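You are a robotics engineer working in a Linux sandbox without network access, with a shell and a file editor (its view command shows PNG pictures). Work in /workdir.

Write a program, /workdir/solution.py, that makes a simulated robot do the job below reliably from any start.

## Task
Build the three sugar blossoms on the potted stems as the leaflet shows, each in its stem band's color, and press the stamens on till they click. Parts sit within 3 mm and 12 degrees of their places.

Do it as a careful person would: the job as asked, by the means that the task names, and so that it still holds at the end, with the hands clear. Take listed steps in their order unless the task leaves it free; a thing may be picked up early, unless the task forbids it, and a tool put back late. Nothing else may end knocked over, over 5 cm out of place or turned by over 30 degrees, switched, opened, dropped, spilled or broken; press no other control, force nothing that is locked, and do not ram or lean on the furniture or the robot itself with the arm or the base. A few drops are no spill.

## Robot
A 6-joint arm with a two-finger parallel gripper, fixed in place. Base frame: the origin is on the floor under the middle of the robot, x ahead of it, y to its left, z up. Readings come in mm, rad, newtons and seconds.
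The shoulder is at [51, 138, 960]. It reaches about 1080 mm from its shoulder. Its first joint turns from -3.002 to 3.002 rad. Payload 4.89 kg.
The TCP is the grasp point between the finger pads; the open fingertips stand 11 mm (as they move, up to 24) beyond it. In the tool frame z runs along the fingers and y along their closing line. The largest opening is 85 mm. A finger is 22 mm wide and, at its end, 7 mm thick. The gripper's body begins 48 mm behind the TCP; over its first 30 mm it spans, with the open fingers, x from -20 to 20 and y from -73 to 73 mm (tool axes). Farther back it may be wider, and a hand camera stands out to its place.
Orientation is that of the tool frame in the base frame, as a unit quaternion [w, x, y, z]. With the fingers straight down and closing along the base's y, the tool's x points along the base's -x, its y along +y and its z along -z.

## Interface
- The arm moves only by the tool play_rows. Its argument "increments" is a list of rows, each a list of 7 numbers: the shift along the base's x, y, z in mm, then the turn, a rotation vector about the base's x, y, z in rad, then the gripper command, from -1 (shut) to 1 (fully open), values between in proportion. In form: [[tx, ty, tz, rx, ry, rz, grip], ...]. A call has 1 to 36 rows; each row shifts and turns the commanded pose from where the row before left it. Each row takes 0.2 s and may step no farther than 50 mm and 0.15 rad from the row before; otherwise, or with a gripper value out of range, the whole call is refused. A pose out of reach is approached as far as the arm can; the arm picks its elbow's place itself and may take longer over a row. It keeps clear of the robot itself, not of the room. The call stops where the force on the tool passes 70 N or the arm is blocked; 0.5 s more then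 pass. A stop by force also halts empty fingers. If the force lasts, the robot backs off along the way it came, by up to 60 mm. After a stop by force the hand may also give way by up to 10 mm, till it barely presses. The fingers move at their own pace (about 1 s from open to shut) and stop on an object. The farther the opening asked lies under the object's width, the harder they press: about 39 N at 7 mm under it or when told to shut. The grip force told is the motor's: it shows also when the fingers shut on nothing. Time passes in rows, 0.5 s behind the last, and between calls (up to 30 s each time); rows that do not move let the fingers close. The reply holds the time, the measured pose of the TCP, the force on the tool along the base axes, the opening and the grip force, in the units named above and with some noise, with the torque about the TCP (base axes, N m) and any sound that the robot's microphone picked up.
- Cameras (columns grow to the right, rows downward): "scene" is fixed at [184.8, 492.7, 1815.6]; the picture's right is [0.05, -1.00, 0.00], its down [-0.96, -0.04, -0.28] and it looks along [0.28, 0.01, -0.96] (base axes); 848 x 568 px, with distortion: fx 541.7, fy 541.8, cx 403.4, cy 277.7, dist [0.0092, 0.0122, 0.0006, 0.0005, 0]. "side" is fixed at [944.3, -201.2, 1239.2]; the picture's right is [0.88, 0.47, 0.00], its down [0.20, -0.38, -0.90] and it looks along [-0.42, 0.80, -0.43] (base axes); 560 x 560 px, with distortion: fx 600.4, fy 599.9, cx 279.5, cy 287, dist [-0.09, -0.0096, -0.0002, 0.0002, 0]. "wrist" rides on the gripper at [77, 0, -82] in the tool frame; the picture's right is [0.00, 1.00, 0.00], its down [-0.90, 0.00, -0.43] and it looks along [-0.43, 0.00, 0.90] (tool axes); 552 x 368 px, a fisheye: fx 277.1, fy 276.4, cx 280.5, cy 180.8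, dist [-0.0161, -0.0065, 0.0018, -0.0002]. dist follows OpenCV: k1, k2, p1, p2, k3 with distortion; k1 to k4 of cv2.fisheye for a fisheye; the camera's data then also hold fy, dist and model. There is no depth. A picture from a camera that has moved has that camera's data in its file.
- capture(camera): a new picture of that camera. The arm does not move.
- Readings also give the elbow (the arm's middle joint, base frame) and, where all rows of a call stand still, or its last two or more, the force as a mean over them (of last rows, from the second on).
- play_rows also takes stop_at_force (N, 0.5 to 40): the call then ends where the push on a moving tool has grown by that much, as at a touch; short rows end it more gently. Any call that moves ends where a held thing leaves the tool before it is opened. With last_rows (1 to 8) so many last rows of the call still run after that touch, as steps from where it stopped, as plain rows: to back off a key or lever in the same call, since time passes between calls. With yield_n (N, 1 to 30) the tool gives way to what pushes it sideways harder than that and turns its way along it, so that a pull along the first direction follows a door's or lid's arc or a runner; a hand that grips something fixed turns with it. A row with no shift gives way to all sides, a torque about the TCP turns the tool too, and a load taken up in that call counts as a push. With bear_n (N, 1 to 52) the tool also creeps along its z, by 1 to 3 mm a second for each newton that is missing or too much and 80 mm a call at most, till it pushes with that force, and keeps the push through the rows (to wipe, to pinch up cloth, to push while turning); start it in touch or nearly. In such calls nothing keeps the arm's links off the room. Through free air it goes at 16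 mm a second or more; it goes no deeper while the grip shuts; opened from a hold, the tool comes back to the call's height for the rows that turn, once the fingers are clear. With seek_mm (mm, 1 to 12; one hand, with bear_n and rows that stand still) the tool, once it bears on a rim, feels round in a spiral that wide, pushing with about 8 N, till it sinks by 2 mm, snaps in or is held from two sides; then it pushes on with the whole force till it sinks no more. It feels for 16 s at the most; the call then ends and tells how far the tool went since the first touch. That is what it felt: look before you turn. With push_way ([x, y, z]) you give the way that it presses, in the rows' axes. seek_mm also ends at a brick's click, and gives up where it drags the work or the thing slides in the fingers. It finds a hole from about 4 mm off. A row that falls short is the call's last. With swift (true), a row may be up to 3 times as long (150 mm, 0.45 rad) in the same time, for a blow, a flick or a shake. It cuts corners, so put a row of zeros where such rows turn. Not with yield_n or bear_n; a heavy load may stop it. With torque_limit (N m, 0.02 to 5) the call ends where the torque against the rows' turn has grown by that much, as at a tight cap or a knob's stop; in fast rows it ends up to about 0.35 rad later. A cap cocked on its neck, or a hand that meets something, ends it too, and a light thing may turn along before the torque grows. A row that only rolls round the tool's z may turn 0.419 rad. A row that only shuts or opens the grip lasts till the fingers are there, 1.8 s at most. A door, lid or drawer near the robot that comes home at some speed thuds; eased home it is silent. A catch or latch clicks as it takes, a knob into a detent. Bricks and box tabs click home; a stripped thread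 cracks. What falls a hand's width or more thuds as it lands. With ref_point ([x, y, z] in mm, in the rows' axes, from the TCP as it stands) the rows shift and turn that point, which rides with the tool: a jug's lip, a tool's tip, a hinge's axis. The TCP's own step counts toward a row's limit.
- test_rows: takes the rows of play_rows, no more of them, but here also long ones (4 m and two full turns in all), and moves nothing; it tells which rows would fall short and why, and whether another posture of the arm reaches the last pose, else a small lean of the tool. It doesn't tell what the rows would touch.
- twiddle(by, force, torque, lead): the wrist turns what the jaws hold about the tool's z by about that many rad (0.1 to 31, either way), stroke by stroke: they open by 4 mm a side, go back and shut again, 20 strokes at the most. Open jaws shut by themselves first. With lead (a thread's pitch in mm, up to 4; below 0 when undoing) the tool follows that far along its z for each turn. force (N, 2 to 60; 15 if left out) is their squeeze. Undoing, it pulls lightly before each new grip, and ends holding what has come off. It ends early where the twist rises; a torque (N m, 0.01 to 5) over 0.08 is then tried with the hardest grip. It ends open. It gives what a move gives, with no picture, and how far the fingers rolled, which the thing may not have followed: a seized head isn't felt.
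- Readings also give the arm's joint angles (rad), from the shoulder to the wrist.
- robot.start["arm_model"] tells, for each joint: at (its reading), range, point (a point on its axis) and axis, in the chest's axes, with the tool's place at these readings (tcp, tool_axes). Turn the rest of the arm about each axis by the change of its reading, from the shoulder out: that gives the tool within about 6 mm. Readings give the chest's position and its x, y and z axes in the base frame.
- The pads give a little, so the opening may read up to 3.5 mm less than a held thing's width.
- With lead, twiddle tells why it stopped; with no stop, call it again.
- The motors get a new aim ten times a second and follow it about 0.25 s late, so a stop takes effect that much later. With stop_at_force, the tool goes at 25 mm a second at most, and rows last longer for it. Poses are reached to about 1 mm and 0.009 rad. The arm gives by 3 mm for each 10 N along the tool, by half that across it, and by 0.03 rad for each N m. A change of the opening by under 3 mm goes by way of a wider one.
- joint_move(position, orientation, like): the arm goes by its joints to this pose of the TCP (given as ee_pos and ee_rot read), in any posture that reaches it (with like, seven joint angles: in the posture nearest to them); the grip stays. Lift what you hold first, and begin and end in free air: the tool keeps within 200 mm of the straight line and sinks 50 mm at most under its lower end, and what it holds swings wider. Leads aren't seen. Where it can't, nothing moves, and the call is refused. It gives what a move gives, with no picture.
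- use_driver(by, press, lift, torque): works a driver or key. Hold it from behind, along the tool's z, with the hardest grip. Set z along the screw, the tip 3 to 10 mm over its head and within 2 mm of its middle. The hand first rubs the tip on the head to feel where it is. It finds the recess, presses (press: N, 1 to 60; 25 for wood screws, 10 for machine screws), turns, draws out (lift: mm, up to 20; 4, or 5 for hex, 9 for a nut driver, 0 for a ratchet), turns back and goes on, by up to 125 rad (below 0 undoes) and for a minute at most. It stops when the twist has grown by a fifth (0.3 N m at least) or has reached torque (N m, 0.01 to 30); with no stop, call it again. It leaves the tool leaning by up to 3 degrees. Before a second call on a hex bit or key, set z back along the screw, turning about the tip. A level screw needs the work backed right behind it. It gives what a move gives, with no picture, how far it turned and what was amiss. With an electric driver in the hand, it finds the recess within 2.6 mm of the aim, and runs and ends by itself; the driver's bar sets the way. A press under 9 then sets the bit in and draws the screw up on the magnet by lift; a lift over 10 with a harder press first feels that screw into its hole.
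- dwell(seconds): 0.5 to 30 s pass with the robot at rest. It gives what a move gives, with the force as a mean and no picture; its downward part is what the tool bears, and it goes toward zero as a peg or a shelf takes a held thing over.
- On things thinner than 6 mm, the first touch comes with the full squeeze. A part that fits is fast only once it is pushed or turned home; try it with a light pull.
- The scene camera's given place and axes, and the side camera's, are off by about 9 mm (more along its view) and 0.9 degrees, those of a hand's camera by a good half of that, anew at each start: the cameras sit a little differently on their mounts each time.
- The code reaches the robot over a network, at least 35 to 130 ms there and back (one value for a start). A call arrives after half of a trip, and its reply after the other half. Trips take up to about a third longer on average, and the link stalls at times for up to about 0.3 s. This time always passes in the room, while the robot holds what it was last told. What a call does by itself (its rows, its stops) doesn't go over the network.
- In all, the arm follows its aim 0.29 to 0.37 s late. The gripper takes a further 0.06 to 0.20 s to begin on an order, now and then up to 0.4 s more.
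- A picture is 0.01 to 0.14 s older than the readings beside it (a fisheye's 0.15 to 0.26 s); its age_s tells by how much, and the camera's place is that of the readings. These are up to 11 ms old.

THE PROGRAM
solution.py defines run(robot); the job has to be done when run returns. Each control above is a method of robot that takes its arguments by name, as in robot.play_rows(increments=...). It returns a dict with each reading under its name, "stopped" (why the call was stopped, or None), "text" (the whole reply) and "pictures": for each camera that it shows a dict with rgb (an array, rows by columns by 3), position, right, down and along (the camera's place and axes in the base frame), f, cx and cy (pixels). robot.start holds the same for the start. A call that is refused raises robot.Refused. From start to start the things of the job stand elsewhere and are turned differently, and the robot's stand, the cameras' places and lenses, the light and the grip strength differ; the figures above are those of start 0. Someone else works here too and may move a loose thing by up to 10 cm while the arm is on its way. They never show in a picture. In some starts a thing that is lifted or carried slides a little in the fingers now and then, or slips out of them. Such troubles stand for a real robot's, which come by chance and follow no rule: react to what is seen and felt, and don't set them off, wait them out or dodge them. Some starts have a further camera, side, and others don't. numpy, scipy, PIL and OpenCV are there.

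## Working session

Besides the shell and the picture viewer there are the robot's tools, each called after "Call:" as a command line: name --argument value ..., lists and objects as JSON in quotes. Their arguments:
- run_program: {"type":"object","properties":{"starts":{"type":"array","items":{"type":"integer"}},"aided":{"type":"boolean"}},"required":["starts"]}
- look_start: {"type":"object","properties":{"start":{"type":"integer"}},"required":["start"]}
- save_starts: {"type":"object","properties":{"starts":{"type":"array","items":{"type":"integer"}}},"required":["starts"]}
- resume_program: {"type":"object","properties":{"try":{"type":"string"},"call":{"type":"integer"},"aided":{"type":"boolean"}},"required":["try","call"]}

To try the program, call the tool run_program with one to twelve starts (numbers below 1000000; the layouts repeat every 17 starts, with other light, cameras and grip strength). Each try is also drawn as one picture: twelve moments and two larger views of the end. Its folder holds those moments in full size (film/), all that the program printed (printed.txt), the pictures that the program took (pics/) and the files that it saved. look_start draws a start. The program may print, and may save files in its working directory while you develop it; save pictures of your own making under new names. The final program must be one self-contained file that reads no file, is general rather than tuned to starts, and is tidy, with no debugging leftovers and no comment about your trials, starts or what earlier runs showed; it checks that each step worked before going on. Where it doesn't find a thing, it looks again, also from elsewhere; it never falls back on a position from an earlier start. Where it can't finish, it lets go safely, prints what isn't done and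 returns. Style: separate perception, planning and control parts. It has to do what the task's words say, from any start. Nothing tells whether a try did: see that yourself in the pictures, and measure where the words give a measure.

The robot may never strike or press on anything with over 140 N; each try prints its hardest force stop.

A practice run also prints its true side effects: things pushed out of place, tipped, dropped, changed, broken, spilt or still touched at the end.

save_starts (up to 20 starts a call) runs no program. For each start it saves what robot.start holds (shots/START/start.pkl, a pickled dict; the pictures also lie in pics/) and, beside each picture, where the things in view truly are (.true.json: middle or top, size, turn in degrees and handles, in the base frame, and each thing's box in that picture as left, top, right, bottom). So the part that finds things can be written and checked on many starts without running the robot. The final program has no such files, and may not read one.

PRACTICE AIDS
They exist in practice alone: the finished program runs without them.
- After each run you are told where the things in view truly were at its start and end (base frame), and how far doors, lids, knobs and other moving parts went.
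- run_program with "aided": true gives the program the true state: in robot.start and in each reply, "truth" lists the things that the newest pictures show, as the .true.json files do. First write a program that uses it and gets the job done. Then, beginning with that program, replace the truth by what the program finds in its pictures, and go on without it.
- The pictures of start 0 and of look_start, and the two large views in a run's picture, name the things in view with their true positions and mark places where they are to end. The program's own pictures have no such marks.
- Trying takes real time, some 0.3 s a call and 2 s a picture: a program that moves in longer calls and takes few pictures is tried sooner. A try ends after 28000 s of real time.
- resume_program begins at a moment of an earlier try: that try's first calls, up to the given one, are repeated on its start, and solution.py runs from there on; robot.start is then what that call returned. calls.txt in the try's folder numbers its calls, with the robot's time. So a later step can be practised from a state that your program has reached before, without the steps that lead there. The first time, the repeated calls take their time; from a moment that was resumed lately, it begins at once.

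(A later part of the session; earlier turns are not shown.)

```bash
cd /workdir && cat src/27_loose.py src/30_plan.py
```

```text
def paint(view, points, width):
    """A mask of the pixels round the points; width is in mm."""
    mask = np.zeros(view.rgb.shape[:2], np.float32)
    pixels = view.project(points)
    seen = view.shows(pixels, 0)
    if not seen.any():
        return mask
    mask[pixels[seen, 1].astype(int), pixels[seen, 0].astype(int)] = 1
    size = int(width * view.focal[0] / np.median(np.linalg.norm(points[seen] - view.eye, axis=1))) // 2 * 2 + 3
    return cv2.dilate(mask, np.ones((size, size)))


def unexplained(view, colour, known):
    """A mask of the pixels that show neither the hand nor one of the known (colour, points) of this colour."""
    mask = view.clear_part()
    for other, points in known:
        if other == colour:
            mask = mask * (1 - paint(view, points, 4 if len(points) < 1000 else 10))
    return mask


def colour_in_space(views, known, colour, points, blur):
    """How well all the views that see each point agree that it has the colour, and how many see it."""
    total, count = 0, 0
    for view in views:
        sigma = blur * view.focal[0] / np.linalg.norm(points.reshape(-1, 3).mean(axis=0) - view.eye)
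        image = cv2.GaussianBlur(view.likeness(colour) * unexplained(view, colour, known), (0, 0), sigma)
        pixels = view.project(points)
        seen = view.shows(pixels) * sample(view.clear_part(), pixels)
        total, count = total + seen * np.log(sample(image, pixels) + 0.06), count + seen
    return np.maximum(np.exp(total / np.maximum(count, 1e-3)) - 0.06, 0) * (count > 0.5), count


def spot_loose(part, now, at_first, points):
    """Those of the points that show the part's colour and did not at first, the likeliest first.

    now and at_first each hold views and the things known in them.
    """
    blur = min(radius_of(part.kind) / 3, 6)
    (colour, count), (before, _) = (colour_in_space(*sight, part.colour, points, blur) for sight in (now, at_first))
    scores, points = ((colour - before) * np.clip(count - 1, 0, 1.5)).ravel(), points.reshape(-1, 3)
    places, least = [], 0.05
    while len(places) < 4 and scores.max() > least:
        peak = np.argmax(scores)
        distances = np.linalg.norm((points - points[peak]) * (1, 1, 0.4), axis=1)
        note("candidate", part, scores.max(), points[peak], colour.flat[peak], before.ravel()[distances < 20].max())
        if before.ravel()[distances < 20].max() < 0.6 * colour.flat[peak]:
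            places.append(points[peak])
            least = max(least, scores[peak] / 4)
        scores[distances < 12 + radius_of(part.kind)] = 0
    return places


def all_attitudes(kind):
    """Turns that cover every way that a part may lie; a stamen rests on its side or on an end."""
    tilts, spins = (3, [0]) if kind is STAMEN else (9, np.arange(0, kind.period, 18))
    return [turn("ZYZ", [way, tilt, spin - way]) for tilt in np.linspace(0, 180, tilts) for spin in spins
            for way in np.linspace(0, 360, int(15 * np.sin(np.radians(tilt))) + 1, endpoint=False)]


def match_silhouettes(part, views, known, place):
    """For each attitude, the pose near a place in which the part best covers its colour, with a score up to 1."""
    size = radius_of(part.kind)
    cell, reach = size / 14, 0.6 * size + 6
    body = part_solid(part.kind, round(cell * 0.8, 1)) - middle_of(part.kind)
    shifts = grid(-reach * np.ones(3), reach * np.ones(3), cell)
    slack = int(1.8 * reach / cell) + 1
    patches = []
    for view in views:
        across = unit(np.cross(place - view.eye, view.pose[:3, 0]))
        axes = np.array([across, unit(np.cross(place - view.eye, across))])
        pixels = view.project(place + cell * np.mgrid[-slack - 15:slack + 16, -slack - 15:slack + 16].transpose(1, 2, 0) @ axes)
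        worth = (np.minimum(2 * view.likeness(part.colour), 1) - 0.4) * unexplained(view, part.colour, known)
        patches.append((axes, sample(worth, pixels), tuple(np.round(shifts @ axes.T / cell + slack).astype(int).T)))
    matches = []
    for attitude in all_attitudes(part.kind):
        total, area = 0, 0
        for axes, patch, cells in patches:
            mask = np.zeros((31, 31), np.float32)
            mask[tuple(np.round(body @ (axes @ attitude).T / cell + 15).astype(int).T)] = 1
            total, area = total + cv2.matchTemplate(patch, mask, cv2.TM_CCORR)[cells], area + mask.sum()
        pose = make_pose(place + shifts[np.argmax(total)] - attitude @ middle_of(part.kind), attitude)
        matches.append((total.max(), total.max() / (0.6 * area), pose))
    return [match[1:] for match in sorted(matches, key=lambda match: -match[0])]


def fit_loose(part, views, known, obstacles, place):
    """How well the views show a part that lies anyhow near a place, and its pose."""
    starts = []
    for cover, pose in match_silhouettes(part, views, known, place):
        alike = [other for _, other in starts if other[:3, 2] @ pose[:3, 2] > 0.6]
        if len(alike) < 5 and len(starts) < 16:
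            starts.append((cover, pose))
    fits = []
    for cover, pose in starts:
        turns = UP[None] if part.kind is STAMEN else pose[:3, :3].T
        twists = np.r_[np.eye(6)[:3], np.c_[np.cross(turns, -pose[:3, :3] @ middle_of(part.kind)), turns]]
        search = np.r_[1.5, 1.5, 2.5, 0.2, 0.2, 0.17][:len(twists)]
        for share in (1, 0.4):
            fit = fit_edges(part.shape, pose, views, Freedom(twists, share * search, 2 * search), obstacles)
            pose = fit.pose
        fits.append((fit.score + min(0.3 * cover, fit.score), cover, fit))
    score, cover, fit = max(fits, key=lambda entry: entry[0])
    note("loose", part, "cover", cover, "edge", fit.score, carry(fit.pose, middle_of(part.kind)), tilt_of(fit.pose),
         sorted({(round(tilt_of(f.pose) / 10) * 10, round(float(w), 2)) for w, _, f in fits}, key=lambda x: -x[1])[:5])
    return score, fit.pose

# ======================================================================================
# Planning
# ======================================================================================

FINGERS_DOWN = np.diag([-1.0, 1.0, -1.0])
TRANSIT_HEIGHT = DESK_HEIGHT + 258      # hand and load pass over the finished blossoms
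FULL_OPENING = 85.0
RELEASE_PLAY = 6.0
LINK_RADIUS = 60.0
LEAST_GAP = 6.0


def tool_axes(yaw, pitch=0.0):
    """Fingers down, closing across the bearing yaw, with the camera behind them; pitch swings them forward."""
    return turn("ZY", [yaw, -pitch]) @ FINGERS_DOWN


def tool_yaw(tool):
    return bearing(tool[:3, 1]) - 90


def tool_pitch(tool):
    return np.degrees(np.arcsin(tool[:3, 2] @ heading(tool_yaw(tool))))


class Reach:
    """What the arm can reach in its present posture, from the joints' description."""

    def __init__(self, start):
        model, chest = start["arm_model"], np.array(start["chest position"], float)
        points, across = np.array(model["point"], float), np.array(model["axis"][1], float)
        self.shoulder = chest + points[0]
        self.upper_arm, self.forearm = (np.linalg.norm(np.cross(points[a] - points[b], across)) for a, b in ((3, 0), (4, 3)))
        self.offset = (points[5] - points[0]) @ across
        tool_z = np.array(model["tool_axes"], float)[2]
        self.wrist = np.linalg.norm(np.cross(points[6] - points[5], tool_z))
        self.hand = (np.array(model["tcp"]) - points[5]) @ tool_z

    def wrist_joints(self, tool):
        """The first joint's angle, and the places of the three wrist joints relative to the shoulder."""
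        last = tool[:3, 3] - self.hand * tool[:3, 2] - self.shoulder
        swing = bearing(last) - np.degrees(np.arcsin(min(self.offset / np.hypot(*last[:2]), 1)))
        across = heading(swing + 90)
        middle = last - self.wrist * unit(np.cross(tool[:3, 2], across))
        return swing, np.array([middle - self.offset * across, middle, last])

    def swing(self, tool):
        return self.wrist_joints(tool)[0]

    def spare(self, tool):
        """How much farther the arm could stretch."""
        return self.upper_arm + self.forearm - 6 - np.linalg.norm(self.wrist_joints(tool)[1][0])

    def roll(self, tool):
        """The last joint's angle."""
        return bearing(np.cross(heading(self.swing(tool) + 90), tool[:3, 2]) @ tool[:3, :3])

    def allows(self, tool):
        sideways = abs(tool[:3, 2] @ heading(self.swing(tool) + 90))
        return self.spare(tool) > 0 and abs(self.roll(tool)) < 166 and sideways < 0.88

    def links(self, tool):
        """Points along the middle of wrist and forearm."""
        swing, joints = self.wrist_joints(tool)
        stretch = np.linalg.norm(joints[0])
        along = (stretch ** 2 + self.upper_arm ** 2 - self.forearm ** 2) / (2 * stretch)
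        bend = np.sqrt(max(self.upper_arm ** 2 - along ** 2, 0))
        elbow = along * unit(joints[0]) + bend * np.cross(unit(joints[0]), heading(swing + 90))
        return self.shoulder + np.r_[np.linspace(elbow, joints[0], 7), np.linspace(joints[0], joints[1], 3), joints[2:]]

    def pulled_in(self, tool):
        """The pose, drawn toward the robot as far as it takes to reach it."""
        for _ in range(8):
            if self.spare(tool) > -0.3:
                break
            tool = shifted(tool, self.spare(tool) * heading(self.swing(tool)))
        return tool

    def path(self, start, end, step):
        """Poses on the straight way, pulled into reach, turning so that the last joint keeps off its stops."""
        yaws = [self.swing(tool) + self.roll(tool) for tool in (start, end)]
        first, last = (make_pose(tool[:3, 3], turn("z", -yaw) @ tool[:3, :3]) for tool, yaw in zip((start, end), yaws))
        twist = twist_between(first, last)
        swing = np.radians(abs(yaws[1] - yaws[0])) + np.linalg.norm(twist[3:])
        count = int(max(np.linalg.norm(twist[:3]) / step, swing / 0.13)) + 1
        poses = []
        for share in np.arange(1, count + 1) / count:
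            pose = twisted(first, share * twist)
            pose[:3, :3] = turn("z", yaws[0] + share * (yaws[1] - yaws[0])) @ pose[:3, :3]
            poses.append(self.pulled_in(pose))
        return poses


def at_height(pose, height):
    return shifted(pose, (height - pose[2, 3]) * UP)


def travel_height(tool):
    """A hand that leans far over has its wrist low, and has to go higher."""
    return TRANSIT_HEIGHT + 3 * max(130 - tilt_of(tool), 0)


def clearance(tool, boxes, points):
    """The least distance between boxes on the tool and points in the room, up to 30 mm."""
    local = carry(inverse(tool), points)
    local = local[np.all((local > boxes[:, 0].min(axis=0) - 30) & (local < boxes[:, 1].max(axis=0) + 30), axis=1), None]
    outside = np.maximum(np.maximum(boxes[:, 0] - local, local - boxes[:, 1]), 0)
    return np.sqrt(np.min(np.sum(outside ** 2, axis=-1), initial=30 ** 2))


def width_of(kind):
    return kind.span[1] - kind.span[0]


def approach_opening(kind):
    return min(width_of(kind) + 12, FULL_OPENING)


def lift_off(kind):
    """How far a seated part has to rise to be clear of the spindle."""
    return SPINDLE - kind.seat + 2


def grip_on(kind, spin, flip, pitch, lean, depth):
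    """The tool's pose in the part's frame, for one of the grips that its symmetry allows.

    pitch turns the hand about the line between the pads, lean tips that line.
    """
    depth += abs(np.sin(np.radians(lean))) * width_of(kind) / 2 + abs(np.sin(np.radians(pitch))) * min(depth / 2, 6)
    touch = make_pose((0, sum(kind.span) / 2, kind.level), turn("x", lean) @ tool_axes(flip, pitch))
    return upright((0, 0, 0), spin) @ touch @ make_pose((0, 0, depth - finger_reach(width_of(kind))))


def grip_styles(kind):
    """Ways to hold a part, as (cost, flip, pitch, lean, depth), the plainest first."""
    pitches = [0] + [way * pitch for pitch in (6, 12, 18, 24, 30, 36) for way in (1, -1)]
    depths = [kind.depth] + [depth for depth in (6.0, 3.5) if depth < kind.depth]
    leans = (0, 7, -7, 14, -14) if kind is LEAVES else (0,)
    ease = 9 if kind in (SMALL_RING, STAMEN) else 13
    return sorted(((pitch / ease) ** 2 + (lean / 5) ** 2 + 0.7 * (kind.depth - depth), flip, pitch, lean, depth)
                  for flip, pitch, lean, depth in itertools.product((0, 180), pitches, leans, depths))


def pinches(part):
    """Ways to nip a part that lies anyhow, with the line between the pads level. The fingertips may touch down."""
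    body = carry(part.pose, part_solid(part.kind, round(radius_of(part.kind) / 12, 1)))
    middle, floor = carry(part.pose, middle_of(part.kind)), body[:, 2].min()
    offsets, heights = np.array(list(itertools.product(np.arange(-12, 13, 2.4), np.arange(-2.5, middle[2] - floor + 8, 2)))).T
    for yaw, pitch in itertools.product(bearing(part.pose[:3, 2]) + np.arange(0, 360, 12), range(-60, 31, 10)):
        axes = tool_axes(yaw, pitch)
        x, y, z = ((body - middle) @ axes).T
        depths = (floor + heights + 11 * abs(axes[2, 0]) - middle[2] - offsets * axes[2, 0]) / axes[2, 2]
        tips = np.c_[offsets, np.zeros(len(offsets)), depths]
        inside = np.minimum(11 - np.abs(x - tips[:, :1]), tips[:, 2:] - z)
        (low, high), (far_low, far_high) = ([way * np.where(inside > margin, way * y, -99).max(axis=1) for way in (-1, 1)]
                                            for margin in (2, -2))
        for index in np.flatnonzero((low < -2) & (high > 2) & (far_high - high + low - far_low < 1.5)):
            width = high[index] - low[index]
            touches = [(inside[index] > 2) & (np.abs(y - side[index]) < 0.8) for side in (low, high)]
            left, right = (np.c_[x, z][touch] for touch in touches)
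            skew = cdist(left, right).min() / width + np.linalg.norm(left.mean(axis=0) - right.mean(axis=0)) / width / 2
            if width < FULL_OPENING - 8 and skew < 0.45:
                place = tips[index] + (0, (low[index] + high[index]) / 2, -finger_reach(width))
                overlap = min(inside[index, touch].max() for touch in touches)
                cost = (2 * skew + abs(axes[:, 1] @ part.pose[:3, 2]) + 0.3 * max(5 - overlap, 0)
                        + 0.35 * max(-heights[index], 0))
                yield Pinch(cost, make_pose(middle + axes @ place, axes), width)


def box_corners(boxes):
    return boxes[:, list(itertools.product((0, 1), repeat=3)), range(3)].reshape(-1, 3)


LAY_PITCHES = np.arange(-84, 31, 6)
LAY_UPS = np.array([tool_axes(0, pitch)[2] for pitch in LAY_PITCHES]).T


def layings(kind, held, width):
    """For each of LAY_PITCHES: how badly a held part would land on the desk, and the TCP's height for that."""
    part, fingers, hand = (-np.min(points @ LAY_UPS, axis=0) for points in (
        carry(held, part_solid(kind)), box_corners(finger_boxes(width)), box_corners(HAND_BOXES)))
    heights = np.maximum.reduce([part + 0.5, fingers + 1.5, hand + LEAST_GAP + 1])
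    tilts = np.degrees(np.arccos(np.clip(held[:3, 2] @ LAY_UPS, -1, 1)))
    toppling = 2 + 2 * np.tanh((tilts - kind.righting) / 14)
    return toppling + tilts / 50 + (heights - part) / 15 + (LAY_PITCHES / 100) ** 2, DESK_HEIGHT + heights


Pinch = namedtuple("Pinch", "cost tool width")
Placing = namedtuple("Placing", "cost spin rise")


class Planner:
    """Chooses grips, the hand's pose on a stem and places to look from."""

    def __init__(self, scene, reach):
        self.scene, self.reach = scene, reach
        self.failed = []        # poses of the tool in which a grip did not work

    def round_stem(self, part, stem):
        """The obstacles, without that stem's own blossom."""
        points = self.scene.solid(but=part)
        local = carry(inverse(self.scene.collar(stem)), points)
        return points[(np.linalg.norm(local[:, :2], axis=1) > 39) | (local[:, 2] < -30)]

    def round_part(self, part):
        """The obstacles, with the desk under the part."""
        below = np.r_[part.pose[:2, 3], DESK_HEIGHT]
        desk = [grid(below - (size, size, 0), below + (size, size, 0), size / 10) for size in (70, 220)]
        return np.concatenate([self.scene.solid(but=part)] + desk)

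    def gap(self, tool, opening, points):
        """How far hand and arm stay from the points; the fingers, whose place is known best, count 5 mm more."""
        links = cdist(self.reach.links(tool), points).min() - LINK_RADIUS
        return min(clearance(tool, finger_boxes(opening), points) + 5, clearance(tool, HAND_BOXES, points), links)

    def passage(self, tool, opening, points):
        """The least gap on the way down to a pose."""
        gap = self.gap(tool, opening, points)
        points = points[np.linalg.norm(points[:, :2] - tool[:2, 3], axis=1) < 300]
        for height in np.arange(tool[2, 3] + 9, TRANSIT_HEIGHT, 9.0):
            points = points[points[:, 2] > height - 60]
            if gap < LEAST_GAP or not len(points):
                break
            gap = min(gap, self.gap(self.reach.pulled_in(at_height(tool, height)), opening, points))
        return gap

    def strain(self, tool, opening, closed, lift, points, berth=0):
        """What it costs to come down to a pose, the last lift mm plumb; infinite where the arm can't.

        berth is the further distance to keep from tall things.
        """
        if not (self.reach.allows(tool) and self.reach.allows(shifted(tool, lift * UP))):
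            return np.inf
        gap = self.gap(tool, closed, points)
        if gap >= LEAST_GAP:
            gap = min(gap, self.passage(tool, opening, points))
        if gap >= LEAST_GAP and berth:
            gap = min(gap, self.passage(tool, opening, points[points[:, 2] > DESK_HEIGHT + 48]) - berth)
        outward = abs(wrap(tool_yaw(tool) - bearing(tool[:3, 3] - self.reach.shoulder)))
        stretch = max(25 - self.reach.spare(shifted(tool, lift * UP)), 0)
        tried = sum(np.linalg.norm(twist_between(other, tool) * [1, 1, 1, 40, 40, 40]) < 14 for other in self.failed)
        cost = (outward / 70) ** 2 + (max(16 - gap, 0) / 5) ** 2 + (stretch / 20) ** 2 + 30 * tried
        return cost if gap >= LEAST_GAP else np.inf

    def placing(self, part, stem, held, points):
        """The cheapest way to put a held part on its stem: its spin, and from how high it slides down by itself."""
        kind, width = part.kind, width_of(part.kind)
        best = Placing(np.inf, 0, 0)
        for rise, spin in itertools.product(np.arange(0, max(lift_off(kind) - 9, 1), 13), np.arange(0, 359, kind.period)):
            if rise / 2.5 < best.cost:
                tool = self.scene.seat(kind, stem) @ upright(rise * UP, spin) @ inverse(held)
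                cost = rise / 2.5 + self.strain(tool, width + RELEASE_PLAY, width, lift_off(kind) + 8 - rise, points)
                best = min(best, Placing(cost, spin, rise))
        return best

    def choose_grip(self, part, stem):
        """The tool's pose in the part's frame that suits both the pick and the stem, or None."""
        kind, seated = part.kind, part.stand is self.scene.pot
        here = self.round_stem(part, stem) if seated else self.round_part(part)
        there, lift = self.round_stem(part, stem), lift_off(kind) + 4 if seated else 22
        berth = 0 if part.stand else 3
        pose = part.pose if part.stand else shifted(part.pose, 1.5 * UP)        # fingertips may brush what it lies on
        best = np.inf, None
        for cost, *style in grip_styles(kind):
            if cost >= best[0]:
                break
            cost += self.placing(part, stem, inverse(grip_on(kind, 0, *style)), there).cost
            for spin in np.arange(0, 359, kind.period) if cost < best[0] else ():
                grip = grip_on(kind, spin, *style)
                total = cost + self.strain(pose @ grip, approach_opening(kind), width_of(kind), lift, here, berth)
                if total < best[0]:
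                    best = total, grip
        note("grip cost", best[0])
        return best[1]

    def choose_placing(self, part, stem, held):
        """As placing, and high enough for the fingers to open clear of the parts below; None if there is no way."""
        placing = self.placing(part, stem, held, self.round_stem(part, stem))
        if np.isinf(placing.cost):
            return None
        tool = self.scene.seat(part.kind, stem) @ upright((0, 0, 0), placing.spin) @ inverse(held)
        boxes = np.r_[finger_boxes(width_of(part.kind) + RELEASE_PLAY), finger_boxes(width_of(part.kind))]
        points = self.scene.solid(but=part)
        rise = next((rise for rise in np.arange(0.8, 8) if clearance(shifted(tool, rise * UP), boxes, points) > 1.2), 8)
        return placing._replace(rise=max(placing.rise, rise))

    def round_workplace(self, place, but):
        """The obstacles for a hand that leans far over: also the desk, and whatever may stand behind the boards."""
        frame = self.scene.workplace()
        desk = grid((-700, -230, 0), (700, 500, 0), 25)
        unknown = (desk[:, 1] > 140) | ((np.abs(desk[:, 0]) > 480) & (desk[:, 1] > -140))
        unknown &= np.linalg.norm(carry(frame, desk)[:, :2] - place[:2], axis=1) > 130
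        return np.r_[self.scene.solid(but), carry(frame, np.r_[desk, desk[unknown] + 50 * UP, desk[unknown] + 100 * UP])]

    def choose_pinch(self, part):
        """The pinch by which a part can best be set upright, and the opening to come down with; or None."""
        points, body = self.round_workplace(part.pose[:3, 3], part), carry(part.pose, part_solid(part.kind))
        options = [pinch._replace(cost=pinch.cost + layings(part.kind, inverse(pinch.tool) @ part.pose, pinch.width)[0].min())
                   for pinch in pinches(part)]
        best = np.inf, None
        for pinch in sorted(options, key=lambda pinch: pinch.cost):
            if pinch.cost >= best[0]:
                break
            x, y, z = carry(inverse(pinch.tool), (body + np.linspace(0, -30, 7)[:, None, None] * UP).reshape(-1, 3)).T
            passed = (np.abs(x) < 13) & (z < finger_reach(pinch.width) + 2)
            opening = min(2 * np.abs(y[passed]).max() + 9, FULL_OPENING)
            total = pinch.cost + 0.1 * self.strain(shifted(pinch.tool, 3.5 * UP), opening, pinch.width, 22, points, 3)
            if total < best[0]:
                best = total, (pinch, opening)
        note("pinch cost", best[0], len(options))
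        return best[1]

    def choose_laying(self, part, held, width):
        """The tool's pose for standing a held part on the bare desk between the boards, or None."""
        frame, solid = self.scene.workplace(), self.scene.solid(but=part)
        spots = carry(frame, grid((-120, -50, 0), (120, 40, 0), 30))
        room = cdist(spots[:, :2], solid[:, :2]).min(axis=1)
        points = self.round_workplace(frame[:3, 3], part)
        best = np.inf, None
        for cost, height, pitch in sorted(zip(*layings(part.kind, held, width), LAY_PITCHES)):
            for index, yaw in itertools.product(np.argsort(-room)[:6], range(0, 360, 15)):
                crowding = max(75 - room[index], 0) / 40
                if cost + crowding < best[0]:
                    axes = tool_axes(yaw, pitch)
                    tool = at_height(make_pose(spots[index] - axes @ carry(held, middle_of(part.kind)), axes), height)
                    total = cost + crowding + 0.05 * self.strain(tool, width + 12, width, 22, points, 10)
                    if total < best[0]:
                        best = total, tool
        note("laying cost", best[0])
        return best[1]

    def viewpoint(self, camera, targets, yaw, side, pitches):
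        """A pose of the tool, high enough to travel, whose camera sees the targets from side mm across its bearing."""
        best = -np.inf, None
        middle, points = targets.mean(axis=0), self.scene.solid()
        for rank, (pitch, ahead, across) in enumerate(itertools.product(pitches, (10, -15, 35, -50), (side, 1.35 * side))):
            place = middle + ahead * heading(yaw) + across * heading(yaw + 90)
            tool = self.reach.pulled_in(make_pose((*place[:2], TRANSIT_HEIGHT), tool_axes(yaw, pitch)))
            if abs(self.reach.roll(tool)) > 160:
                tool = self.reach.pulled_in(make_pose(tool[:3, 3], turn("z", -np.sign(self.reach.roll(tool)) * 20) @ tool[:3, :3]))
            worth = (10 * camera.sees(carry(inverse(tool), targets)).mean() - 0.04 * rank
                     - np.linalg.norm(tool[:2, 3] - place[:2]) / 40)
            if worth > best[0]:
                worth -= 10 * max(18 - self.gap(tool, FULL_OPENING, points), 0)
            if worth > best[0]:
                best = worth, tool
        return best[1]

    def close_up(self, target, yaw):
        """A pose of the tool low over a target, or None where there is no room for that."""
        points = self.scene.solid()
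        for rise, pitch in itertools.product((65, 95, 130, 170), (0, 12, 24, 36)):
            tool = make_pose(target + rise * UP - (rise - 45) * np.radians(pitch) * heading(yaw), tool_axes(yaw, pitch))
            if self.reach.allows(tool) and self.passage(tool, FULL_OPENING, points) > 20:
                return tool
        return None

    def overview(self, mount, target, yaw, pitch, distance):
        """A pose of the tool, high enough to travel, whose camera faces the target."""
        camera = make_pose(axes=tool_axes(yaw, pitch)) @ mount
        back = max(distance, (TRANSIT_HEIGHT + camera[2, 3] - target[2]) / max(-camera[2, 2], 0.3))
        return self.reach.pulled_in(make_pose(target - back * camera[:3, 2] - camera[:3, 3], tool_axes(yaw, pitch)))
```

```bash
cd /workdir && cat src/40_arm.py src/50_job.py
```

```text
# ======================================================================================
# Control
# ======================================================================================

FAST, SLOW, CREEP = 36.0, 8.0, 2.5      # mm a row


class Setback(Exception):
    """A step did not work; the job looks again and repeats it."""


class Unfinished(Exception):
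    """The job cannot go on."""


def row_twists(aim, poses):
    """Steps through the poses, short enough for a row each and rounded as the robot takes them."""
    for pose in poses:
        whole = twist_between(aim, pose)
        for left in range(int(max(np.linalg.norm(whole[:3]) / 48, np.linalg.norm(whole[3:]) / 0.145)) + 1, 0, -1):
            twist = twist_between(aim, pose) / left
            twist = np.r_[twist[:3].round(1), twist[3:].round(4)]
            aim = twisted(aim, twist)
            yield twist


class Arm:
    """Moves the tool to poses, and keeps track of the pose that was last commanded."""

    def __init__(self, robot):
        self.robot, self.reading = robot, robot.start
        self.reach = Reach(robot.start)
        self.bias = np.zeros(3)         # of the reported position, against the hand camera's
        self.aim = self.reported
        self.grip = float(np.clip(2 * self.opening / FULL_OPENING - 1, -1, 1))
        self.clicks = 0

    @property
    def reported(self):
        w, x, y, z = self.reading["ee_rot"]
        return make_pose(self.reading["ee_pos"], Rotation.from_quat([x, y, z, w]).as_matrix())

    @property
    def pose(self):
        return shifted(self.reported, -self.bias)

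    @property
    def goal(self):
        return shifted(self.aim, -self.bias)

    @property
    def opening(self):
        return self.reading["grip_width"]

    @property
    def squeezes(self):
        return self.reading["gripper_force"] > 3 and self.opening > 2

    @property
    def force(self):
        mean = re.search(r"mean force: \[(.*?)\]", self.reading["text"])
        return np.array(mean.group(1).split(",") if mean else self.reading["wrist_force"], float)

    def play(self, poses, rest=0, **options):
        """Runs through the poses, then rests for some rows. Returns why it stopped early, or None."""
        twists = list(row_twists(self.aim, [shifted(pose, self.bias) for pose in poses])) + [np.zeros(6)] * rest
        for first in range(0, len(twists), 36):
            block = twists[first:first + 36]
            self.reading = self.robot.play_rows(increments=[[*map(float, twist), self.grip] for twist in block], **options)
            self.clicks += bool(re.search("snap|click", str(self.reading.get("heard"))))
            self.aim = functools.reduce(twisted, block, self.aim)
            if self.reading["stopped"] or np.linalg.norm(self.aim[:3, 3] - self.reported[:3, 3]) > 12:
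                self.aim = self.reported
                return self.reading["stopped"] or "it fell short"
        return None

    def move(self, tool, step=FAST, rest=0, **options):
        return self.play(self.reach.path(self.goal, tool, step), rest, **options)

    def shift(self, shift, step=SLOW, rest=0, **options):
        return self.move(shifted(self.goal, shift), step, rest, **options)

    def follow(self, poses, rest=0, **options):
        """A move through free air."""
        stopped = self.play(poses, rest, **options)
        if stopped or np.linalg.norm(self.force) > 8:
            raise Setback(f"a move was hindered ({stopped or 'the hand bears on something'})")

    def go(self, tool, step=FAST, rest=0, **options):
        self.follow(self.reach.path(self.goal, tool, step), rest, **options)

    def rise(self, height=TRANSIT_HEIGHT):
        if self.goal[2, 3] < height - 4:
            self.go(at_height(self.goal, height))

    def travel(self, tool, rest=0):
        """Goes up, across and down."""
        height = max(travel_height(self.goal), travel_height(tool))
        self.rise(height)
        poses = self.reach.path(self.goal, at_height(tool, max(height, tool[2, 3])), FAST)
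        if tool[2, 3] < height:
            poses += 2 * poses[-1:] + self.reach.path(at_height(tool, height), tool, FAST * 0.7)
        self.follow(poses, rest)

    def feel_down(self, tool):
        """As travel, but comes down slowly and stops at a touch."""
        self.travel(at_height(tool, max(travel_height(tool), tool[2, 3])))
        self.go(tool, SLOW, rest=2, stop_at_force=5)

    def align(self, tool, tolerance=0.55, tries=5):
        """Corrects the command till the measured position is on the pose; the arm moves in steps of about 1 mm."""
        for _ in range(tries):
            error = tool[:3, 3] - self.pose[:3, 3]
            off = np.abs(error) > (tolerance, tolerance, 0.9)
            if not off.any():
                break
            self.shift(0.8 * error * off)

    def ask_opening(self, opening):
        self.grip = float(np.clip(2 * opening / FULL_OPENING - 1, -1, 1))

    def set_opening(self, opening):
        self.ask_opening(opening)
        self.play([], rest=3)


class Camera:
    """The hand camera: takes views and knows how it sits on the tool."""

    def __init__(self, robot, arm):
        self.robot, self.arm = robot, arm
        self.sample = View(robot.start["pictures"]["wrist"])
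        self.given_mount = make_pose((76.9, 0.06, -81.6), turn("ZX", [90, -25.485]))
        self.correction = np.eye(4)
        self.cast = np.zeros(2)
        self.biases = []

    @property
    def mount(self):
        return self.given_mount @ self.correction

    def adopt(self, correction, views):
        self.correction = correction
        for view in views:
            view.pose = view.given_pose @ correction

    def balance(self, cast, views):
        self.cast = cast
        for view in views:
            view.cast, view.cache = cast, {}

    def take(self, load=NO_FACES):
        """A view from where the hand rests; load holds the faces of what it carries, in the tool's frame."""
        view = View(self.robot.capture(camera="wrist")["pictures"]["wrist"])
        view.tool = view.given_pose @ inverse(self.given_mount)
        view.opening, view.cast = self.arm.opening, self.cast
        view.obstacles = carry(view.tool, np.r_[finger_faces(view.opening), load])
        self.biases.append(self.arm.reported[:3, 3] - view.tool[:3, 3])
        self.arm.bias = np.mean(self.biases, axis=0)
        view.pose = shifted(view.tool, (self.arm.pose[:3, 3] - view.tool[:3, 3]) / 2) @ self.mount
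        return view

    def on_tool(self, view=None, load=NO_FACES):
        """A view in the tool's frame."""
        opening = view.opening if view else self.arm.opening
        return (view or self.sample).placed(self.mount, np.r_[finger_faces(opening), load])


# ======================================================================================
# The job
# ======================================================================================

STEM_ORDER = (0, 2, 1)      # the tall one in the middle comes last
SPIN_TOLERANCE = 6.0
MOST_ROUNDS = 18
SURE_MATCH, FAIR_MATCH = 0.45, 0.2     # scores of a lost part's fit
PECKS = np.array([(0, 0, 0), (0, 0, 0), (1.5, 0, 0), (-1.5, 0, 0), (0, 1.5, 0), (0, -1.5, 0),
                  (3, 0, 0), (-3, 0, 0), (4.5, 0, 0), (-4.5, 0, 0)])


class Lookout:
    """Carries the camera round and keeps the scene up to date."""

    def __init__(self, robot, arm, scene, planner):
        self.robot, self.arm, self.scene, self.planner = robot, arm, scene, planner
        self.camera = Camera(robot, arm)
        self.load = NO_FACES
        self.at_first = [], []      # views and known things from before any part was touched

    def look(self, tool=None):
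        if tool is not None:
            self.arm.travel(tool, rest=2)
        return self.camera.take(self.load)

    def look_low(self, tool):
        self.arm.feel_down(tool)
        return self.look()

    def look_at(self, targets, yaw, sides, pitches):
        sight = self.camera.on_tool(load=self.load)
        tools = [self.planner.viewpoint(sight, targets, yaw, side, pitches) for side in sides]
        tools.sort(key=lambda tool: np.linalg.norm(tool[:3, 3] - self.arm.goal[:3, 3]))
        return [self.look(tool) for tool in tools]

    def look_round(self, target, angles, distance):
        """Views of a target from several (yaw off the robot's line of sight, pitch)."""
        outward = bearing(target - self.arm.reach.shoulder)
        return [self.look(self.planner.overview(self.camera.mount, target, outward + yaw, pitch, distance))
                for yaw, pitch in angles]

    def sweep(self):
        """Yields views of the desk round the robot, each with the middle of what it shows."""
        shoulder = self.arm.reach.shoulder
        first = bearing(self.arm.pose[:3, 3] - shoulder)
        for angle in first + np.array([0, 35, 70, 105, -35, -70]):
            target = np.r_[shoulder[:2], DESK_HEIGHT] + 780 * heading(angle)
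            yield self.look_round(target, [(0, 12)], 450)[0], target

    def spot_pot(self):
        """Yields places where the pot seems to stand: from the fixed camera first, then from the hand's."""
        fixed = View(self.robot.start["pictures"]["scene"])
        below = fixed.point_at([fixed.centre], DESK_HEIGHT)[0]
        for view, middle in itertools.chain([(fixed, below)], self.sweep()):
            score, pose = find_by_colour(bowl_shape(), [view], middle, 700, 4.0, [0])
            note("spot", score, pose[:3, 3])
            if score > 0.4 and np.linalg.norm(pose[:2, 3] - self.arm.reach.shoulder[:2]) < 1100:
                yield pose[:3, 3]

    def survey(self):
        """Finds the pot, the leaflet and the boards, calibrates the hand camera and reads the colours."""
        scene, camera = self.scene, self.camera
        for place in self.spot_pot():
            views = self.look_round(place + 120 * UP, [(0, 8), (-50, 22), (-100, 5), (0, -18), (100, 5), (50, 22)], 230)
            views += self.look_round(place, [(35, 10), (-35, 10)], 430)
            matches = match_views(views)
            correction = calibrate_mount(views, matches)
            if correction is None:
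                continue
            note("mount", twist_between(np.eye(4), correction) * [1, 1, 1, 1e3, 1e3, 1e3])
            camera.adopt(correction, views)
            scene.leaflet = find_leaflet(views, matches)
            camera.balance(camera.cast + colour_cast(views, scene.leaflet), views)
            note("cast", camera.cast, len(scene.leaflet))
            if scene.discover(scene.pot, views[:6], upright(place), 140):
                break
        else:
            raise Unfinished("the pot was not found")
        scene.read_band_colours(views[:6])
        for board in scene.boards:
            if not (scene.discover(board, views[6:8], upright(place), 520)
                    or any(scene.discover(board, [view], upright(middle), 520) for view, middle in self.sweep())):
                raise Unfinished(f"the {board.name} was not found")
        for board in reversed(scene.boards):
            views += self.look_round(carry(board.pose, (0, 60, 0)), [(-35, 5), (35, 5)], 380)
            scene.track(board, views[-2:])
        scene.read_ring_colours(views)
        self.at_first = views, scene.coloured()
        note("bands", scene.bands, [part.colour for part in scene.parts[9:]])

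    def track(self, stand, views):
        """Follows a stand, from elsewhere if need be, and calls for a new plan if it has moved."""
        scene, before = self.scene, stand.pose
        seen = scene.track(stand, views) or scene.track(stand, self.look_round(before[:3, 3], [(25, 8), (-25, 8)], 400))
        if not seen and stand is scene.pot:
            raise Setback("the pot is not to be seen")
        if np.linalg.norm(stand.pose[:3, 3] - before[:3, 3]) + 1.5 * abs(wrap(yaw_of(stand.pose) - yaw_of(before))) > 15:
            raise Setback(f"the {stand.name} has moved")

    def search_round(self, part, centre, radius):
        """Looks for a lost part from high up, then closely at each likely place. Returns the best (score, pose)."""
        scene, best = self.scene, (0.0, None)
        views = self.look_round(centre, [(-60, 10), (0, 0), (60, 10), (0, -20)], 380)
        for stand in [scene.pot] + scene.boards:
            if np.linalg.norm(stand.pose[:3, 3] - centre) < 200:
                scene.track(stand, views)
        self.arm.ask_opening(FULL_OPENING)
        for place in spot_loose(part, (views, scene.coloured()), self.at_first, scene.resting_places(centre, radius)):
            outward = bearing(place - self.arm.reach.shoulder)
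            tools = [self.planner.close_up(place, outward + yaw) for yaw in (-70, 0, 70)]
            close = [self.look_low(tool) for tool in tools if tool is not None]
            found = fit_loose(part, close + views * (len(close) < 2), scene.coloured(), scene.faces_near(place), place)
            best = max(best, found, key=lambda found: found[0])
            if best[0] > SURE_MATCH:
                break
        return best

    def search(self, part):
        """Finds a lost part: first along the way on which it was lost, then all over the work area."""
        way = part.way * (1, 1, 0) + DESK_HEIGHT * UP
        areas = [(way.mean(axis=0), np.linalg.norm(way[-1] - way[0]) / 2 + 130)]
        elsewhere = carry(self.scene.workplace(), [(x, y, 0) for x in (-330, 0, 330) for y in (0, 200)])
        areas += [(centre, 230) for centre in sorted(elsewhere, key=lambda centre: np.linalg.norm(centre - way[0]))]
        for centre, radius in areas:
            score, pose = self.search_round(part, centre, radius)
            if score > FAIR_MATCH:
                return part.put(None, pose)
        raise Unfinished(f"the {part} was not found")


class Hand:
    """Picks parts up, keeps track of how they sit between the fingers, and lets them go."""

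    def __init__(self, arm, scene, planner, lookout):
        self.arm, self.scene, self.planner, self.lookout = arm, scene, planner, lookout
        self.part, self.held = None, None       # what it holds, and its pose in the tool's frame
        self.fit_to_thread = False
        self.last_felt = None                   # where the part was last known to be in the hand

    def hold(self, part, held):
        self.part, self.held = part, held
        self.lookout.load = carry(held, part.shape.faces) if part else NO_FACES

    def feel_load(self):
        part, here = self.part, self.arm.pose[:3, 3]
        if not self.arm.squeezes:
            self.hold(None, None)
            part.lose(self.last_felt, here)
            raise Setback(f"the {part} is not in the hand")
        self.last_felt = here

    def measure_load(self, view, fresh=False):
        """Measures how the part sits in the hand; tells whether it could be made out."""
        self.feel_load()
        fit = measure_held(self.part, self.held, self.lookout.camera.on_tool(view), fresh)
        if fit.score > 0.1:
            self.hold(self.part, fit.pose)
        return fit.score > 0.1

    def locate(self, part, grip):
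        """Measures a part on its stand on the way to it."""
        arm, scene, lookout = self.arm, self.scene, self.lookout
        pitch, yaw = tool_pitch(part.pose @ grip), tool_yaw(part.pose @ grip)
        views = lookout.look_at(carry(part.pose, circle(45, 0, 12)), yaw, [0], [pitch, pitch - 12, 0])
        lookout.track(part.stand, views)
        arm.travel(shifted(part.pose @ grip, (36 + lift_off(part.kind) * (part.stand is scene.pot)) * UP), rest=2)
        views.append(lookout.look())
        fit = scene.measure_part(part, views)
        if fit is None:
            part.lose(part.pose[:3, 3])
            raise Setback(f"the {part} is not where it was")
        part.put(part.stand, fit.pose)

    def close_on(self, part, tool, width):
        """Comes down round a part and closes the fingers on it."""
        arm, loose, place = self.arm, part.stand is None, part.pose[:3, 3]
        arm.go(shifted(tool, 20 * UP), SLOW)
        arm.align(shifted(tool, 20 * UP), 0.8, 2)
        stopped = arm.shift(-20 * UP, CREEP * 2, stop_at_force=6)
        blocked = stopped and arm.pose[2, 3] > tool[2, 3] + 3.5 * loose
        if not blocked:
            if not stopped and arm.force[2] < 2:
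                arm.align(tool, 0.7, 3)
            opening = arm.opening
            for squeeze in (5, 9, 16):
                if not arm.squeezes:
                    arm.set_opening(max(width - squeeze, 1))
            note("gripped", arm.opening, arm.reading["gripper_force"], arm.force, arm.pose[:3, 3] - tool[:3, 3])
            if arm.squeezes:
                held = inverse(arm.pose) @ part.pose
                held[1, 3] = (inverse(tool) @ part.pose)[1, 3]
                self.hold(part, held)
                part.lose(place)
                return self.feel_load()
            arm.set_opening(opening)
        self.planner.failed.append(tool)
        arm.shift(20 * UP)
        part.lose(place)
        raise Setback(f"the fingers met something beside the {part}" if blocked else f"the fingers missed the {part}")

    def grip(self, part, stem):
        """Takes hold of a part: ready for its stem if that is possible, else so that it can be set upright."""
        arm, kind, loose = self.arm, part.kind, part.stand is None
        grip = self.planner.choose_grip(part, stem)
        self.fit_to_thread = grip is not None
        if grip is not None:
            opening, width = approach_opening(kind), width_of(kind) * np.hypot(*grip[:2, 1])
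        elif part.stand is not self.scene.pot and (choice := self.planner.choose_pinch(part)):
            (_, tool, width), opening = choice
            grip = inverse(part.pose) @ tool
        else:
            raise Unfinished(f"the fingers cannot get at the {part}")
        note("pick", part, self.fit_to_thread, "yaw", tool_yaw(part.pose @ grip), "pitch", tool_pitch(part.pose @ grip), "rel", 180 - tilt_of(grip), width, opening)
        arm.rise()
        arm.ask_opening(opening)
        if loose:
            arm.feel_down(shifted(part.pose @ grip, 36 * UP))
        else:
            self.locate(part, grip)
        self.close_on(part, part.pose @ grip, width)
        if self.fit_to_thread and not self.measure_load(self.lookout.look(), fresh=True):
            self.fit_to_thread = not loose

    def lift(self, height):
        self.arm.shift(height * UP, CREEP * 2)
        self.feel_load()

    def release(self, play):
        self.arm.set_opening(self.arm.opening + play)
        self.hold(None, None)

    def lay_down(self):
        """Stands the part on the bare desk, as nearly upright as the grip allows."""
        arm, part = self.arm, self.part
        tool = self.planner.choose_laying(part, self.held, arm.opening)
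        if tool is None:
            raise Unfinished(f"there is no room to put the {part} down")
        note("lay", part, "yaw", tool_yaw(tool), "pitch", tool_pitch(tool), "tilt", tilt_of(tool @ self.held), tool[:3, 3])
        arm.feel_down(shifted(tool, 15 * UP))
        self.feel_load()
        arm.shift((tool[2, 3] - arm.pose[2, 3]) * UP, CREEP, rest=2, stop_at_force=3)
        place = carry(arm.pose @ self.held, middle_of(part.kind))
        self.release(12)
        part.lose(place)
        arm.shift(30 * UP)


class Builder:
    """Puts the parts on the stems."""

    def __init__(self, robot):
        self.arm = Arm(robot)
        self.scene = Scene()
        self.planner = Planner(self.scene, self.arm.reach)
        self.lookout = Lookout(robot, self.arm, self.scene, self.planner)
        self.hand = Hand(self.arm, self.scene, self.planner, self.lookout)
        self.done = {}      # the part for each finished (kind, stem)

    def feel_in(self, hover, limit):
        """Lowers the part over the spindle's tip in short steps, giving way sideways. Tells whether it went on."""
        arm, clicks = self.arm, self.arm.clicks
        arm.go(hover, CREEP * 2)
        arm.align(hover)
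        give = np.zeros(3)
        for depth in (2, 3.5, 5, 6.5):
            arm.shift((hover[2, 3] - depth - arm.pose[2, 3]) * UP + give, rest=3)
            note("probe", arm.pose[:3, 3] - hover[:3, 3], arm.force)
            self.hand.feel_load()
            if arm.clicks > clicks:
                break
            sideways = arm.force * (1, 1, 0)
            give = 0.8 * unit(sideways) * (np.linalg.norm(sideways) > 0.9)
            if arm.force[2] > limit:
                arm.shift((depth + 0.5) * UP)
                return False, 1.5 * give
        return True, give

    def press(self, seated, clicks):
        """Pushes the held stamen home. Tells whether it is fast: by its click, or else by a light pull."""
        arm = self.arm
        while arm.force[2] < (5 if arm.clicks > clicks else 13) and arm.pose[2, 3] > seated[2, 3] - 9:
            arm.shift(-UP, rest=3)
            note("press", arm.pose[:3, 3] - seated[:3, 3], arm.force, arm.clicks - clicks, arm.opening)
        arm.shift(arm.force[2] * 0.3 * UP, rest=3)
        if arm.clicks > clicks:
            return True
        start = arm.goal
        for _ in range(6):
            arm.shift(UP, rest=3)
            note("pull", arm.pose[:3, 3] - seated[:3, 3], arm.force)
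            if arm.force[2] < -1.2:
                arm.move(start, CREEP)
                return True
        return False

    def thread(self, stem, attempt):
        """Brings the held part onto its stem, presses it home if it is a stamen, and lets go."""
        arm, hand, part, scene, lookout = self.arm, self.hand, self.hand.part, self.scene, self.lookout
        kind, clicks = part.kind, arm.clicks
        placing = self.planner.choose_placing(part, stem, hand.held)
        if placing is None:
            hand.fit_to_thread = False
            raise Setback(f"the {part} cannot be put on as it is held")
        seat = upright(kind.seat * UP, placing.spin)
        yaw = tool_yaw(scene.collar(stem) @ seat @ inverse(hand.held))
        views = lookout.look_at(carry(scene.collar(stem), np.outer(np.linspace(kind.seat, SPINDLE, 6), UP)), yaw,
                                (-55, 55), (20, 8, -8, 32))
        hand.measure_load(views[-1])
        lookout.track(scene.pot, views)
        arm.travel(shifted(scene.collar(stem) @ seat @ inverse(hand.held), (lift_off(kind) + 8) * UP), rest=2)
        views.append(lookout.look())
        hand.measure_load(views[-1])
        if not scene.stays(scene.pot, views[-1]) and attempt < 2:
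            raise Setback("the pot is not where it was")
        seated = scene.measure_spindle(stem, views) @ seat @ inverse(hand.held)
        lead = np.zeros(3)
        for peck in PECKS[:2 + 4 * attempt]:
            hover = shifted(seated, lift_off(kind) * UP + lead + turn("z", yaw) @ peck)
            entered, give = self.feel_in(hover, 3.5 if kind is STAMEN and attempt else 1.8)
            lead += give
            if entered:
                break
        else:
            raise Setback(f"the {part} met the spindle's tip")
        note("lead", lead, placing)
        if arm.clicks == clicks:
            rise = 2 if kind is STAMEN else placing.rise
            stopped = arm.shift(give + (seated[2, 3] + rise - arm.pose[2, 3]) * UP, CREEP, rest=2, stop_at_force=5)
            note("lowered", arm.pose[:3, 3] - seated[:3, 3], arm.force, stopped)
        if not scene.stays(scene.pot, lookout.look()) and attempt < 2 and arm.clicks == clicks:
            hand.lift(lift_off(kind))
            raise Setback("the pot is not where it was")
        self.let_sit(stem, seat, seated, clicks)

    def let_sit(self, stem, seat, seated, clicks):
        arm, part = self.arm, self.hand.part
        if part.kind is STAMEN and not self.press(seated, clicks):
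            self.hand.lift(lift_off(STAMEN))
            raise Setback("the stamen did not click")
        self.hand.release(RELEASE_PLAY)
        part.put(self.scene.pot, self.scene.collar(stem) @ seat)
        arm.shift((seated[2, 3] + lift_off(part.kind) + 8 - arm.pose[2, 3]) * UP, SLOW)

    def check_seat(self, part):
        """Looks whether a part sits on its stem, turned as the leaflet shows."""
        scene, yaw, views = self.scene, tool_yaw(self.arm.goal), []
        for side in (45, -45):
            views += self.lookout.look_at(carry(part.pose, part.shape.edges[::6, 0]), yaw, [side], (5, 20, -10))
            scene.track(scene.pot, views)
            fit = scene.measure_part(part, views)
            if fit:
                part.put(scene.pot, upright(part.pose[:3, 3], yaw_of(fit.pose)))
                if scene.spin_error(part) < SPIN_TOLERANCE:
                    return
        if fit is None:
            part.lose(part.pose[:3, 3])
            raise Setback(f"the {part} is not on its stem")
        raise Setback(f"the {part} is turned by {scene.spin_error(part):.0f} degrees")

    def find(self, part, stem):
        """Finds a lost part; one that was lost over its stem may have slid down the spindle."""
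        seat, way = self.scene.seat(part.kind, stem), part.way
        if np.linalg.norm(way[:, :2] - seat[:2, 3], axis=1).min() < 120:
            views = self.lookout.look_at(carry(seat, part.shape.edges[::6, 0]), tool_yaw(self.arm.goal), (45, -45), (5, 20, -10))
            self.scene.track(self.scene.pot, views)
            part.put(self.scene.pot, self.scene.seat(part.kind, stem))
            fit = self.scene.measure_part(part, views)
            if fit:
                return part.put(self.scene.pot, upright(part.pose[:3, 3], yaw_of(fit.pose)))
            part.lose(*way)
        self.lookout.search(part)

    def mount(self, part, stem):
        """Works on a part, from wherever it is, till it sits on its stem."""
        hand, attempts = self.hand, 0
        for _ in range(MOST_ROUNDS):
            try:
                if hand.part:
                    hand.feel_load()
                    if not hand.fit_to_thread or attempts > 2:
                        hand.lay_down()
                        continue
                    attempts += 1
                    self.thread(stem, attempts - 1)
                    return self.check_seat(part)
                if part.local is None:
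                    self.find(part, stem)
                seated, attempts = part.stand is self.scene.pot, 0
                hand.grip(part, stem)
                if seated and part.kind is STAMEN:
                    self.let_sit(stem, upright(STAMEN.seat * UP), self.arm.pose, self.arm.clicks)
                    return self.check_seat(part)
                hand.lift(14 + lift_off(part.kind) * seated)
            except Setback as setback:
                print(f"Trying again: {setback}.")
        raise Unfinished(f"the {part} could not be put on")

    def let_go(self):
        """Puts down what the hand still holds."""
        for _ in range(3):
            if self.hand.part:
                with contextlib.suppress(Setback):
                    self.hand.feel_load()
                    self.hand.lay_down()

    def do_step(self, kind, stems):
        """Puts one kind of part on the stems. A part that gives trouble gets a second turn after the others."""
        parts = [part for part in self.scene.parts if part.kind is kind]
        if parts[0].colour in PETAL_COLOURS:
            parts.sort(key=lambda part: self.scene.bands.index(part.colour))
        else:
            parts = [parts[STEM_ORDER.index(stem)] for stem in range(3)]
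        for stem in 2 * stems:
            if (kind, stem) not in self.done:
                try:
                    self.mount(parts[stem], stem)
                    self.done[kind, stem] = parts[stem]
                    print(f"The {parts[stem]} is on the {self.scene.bands[stem]} stem.")
                except Unfinished as problem:
                    print(f"Left for now: {problem}.")
                    self.let_go()

    def build(self):
        self.lookout.survey()
        stems = list(STEM_ORDER)
        for kind in STEPS:
            self.do_step(kind, stems)
            stems = [stem for stem in stems if (kind, stem) in self.done]
        self.lookout.look_round(self.scene.pot.pose[:3, 3] + 150 * UP, [(-30, 10), (30, 10)], 260)

    def report(self):
        names = self.scene.bands or ("first", "second", "third")
        for stem, name in enumerate(names):
            missing = [kind.name for kind in STEPS if (kind, stem) not in self.done]
            print(f"Not done on the {name} stem: {', '.join(missing)}." if missing else f"The {name} blossom is built.")


def run(robot):
    builder = Builder(robot)
    try:
        builder.build()
    except (Unfinished, Setback, robot.Refused) as problem:
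        print(f"Stopped: {problem}.")
        with contextlib.suppress(Unfinished, Setback, robot.Refused):
            builder.let_go()
            builder.arm.rise()
    builder.report()
```

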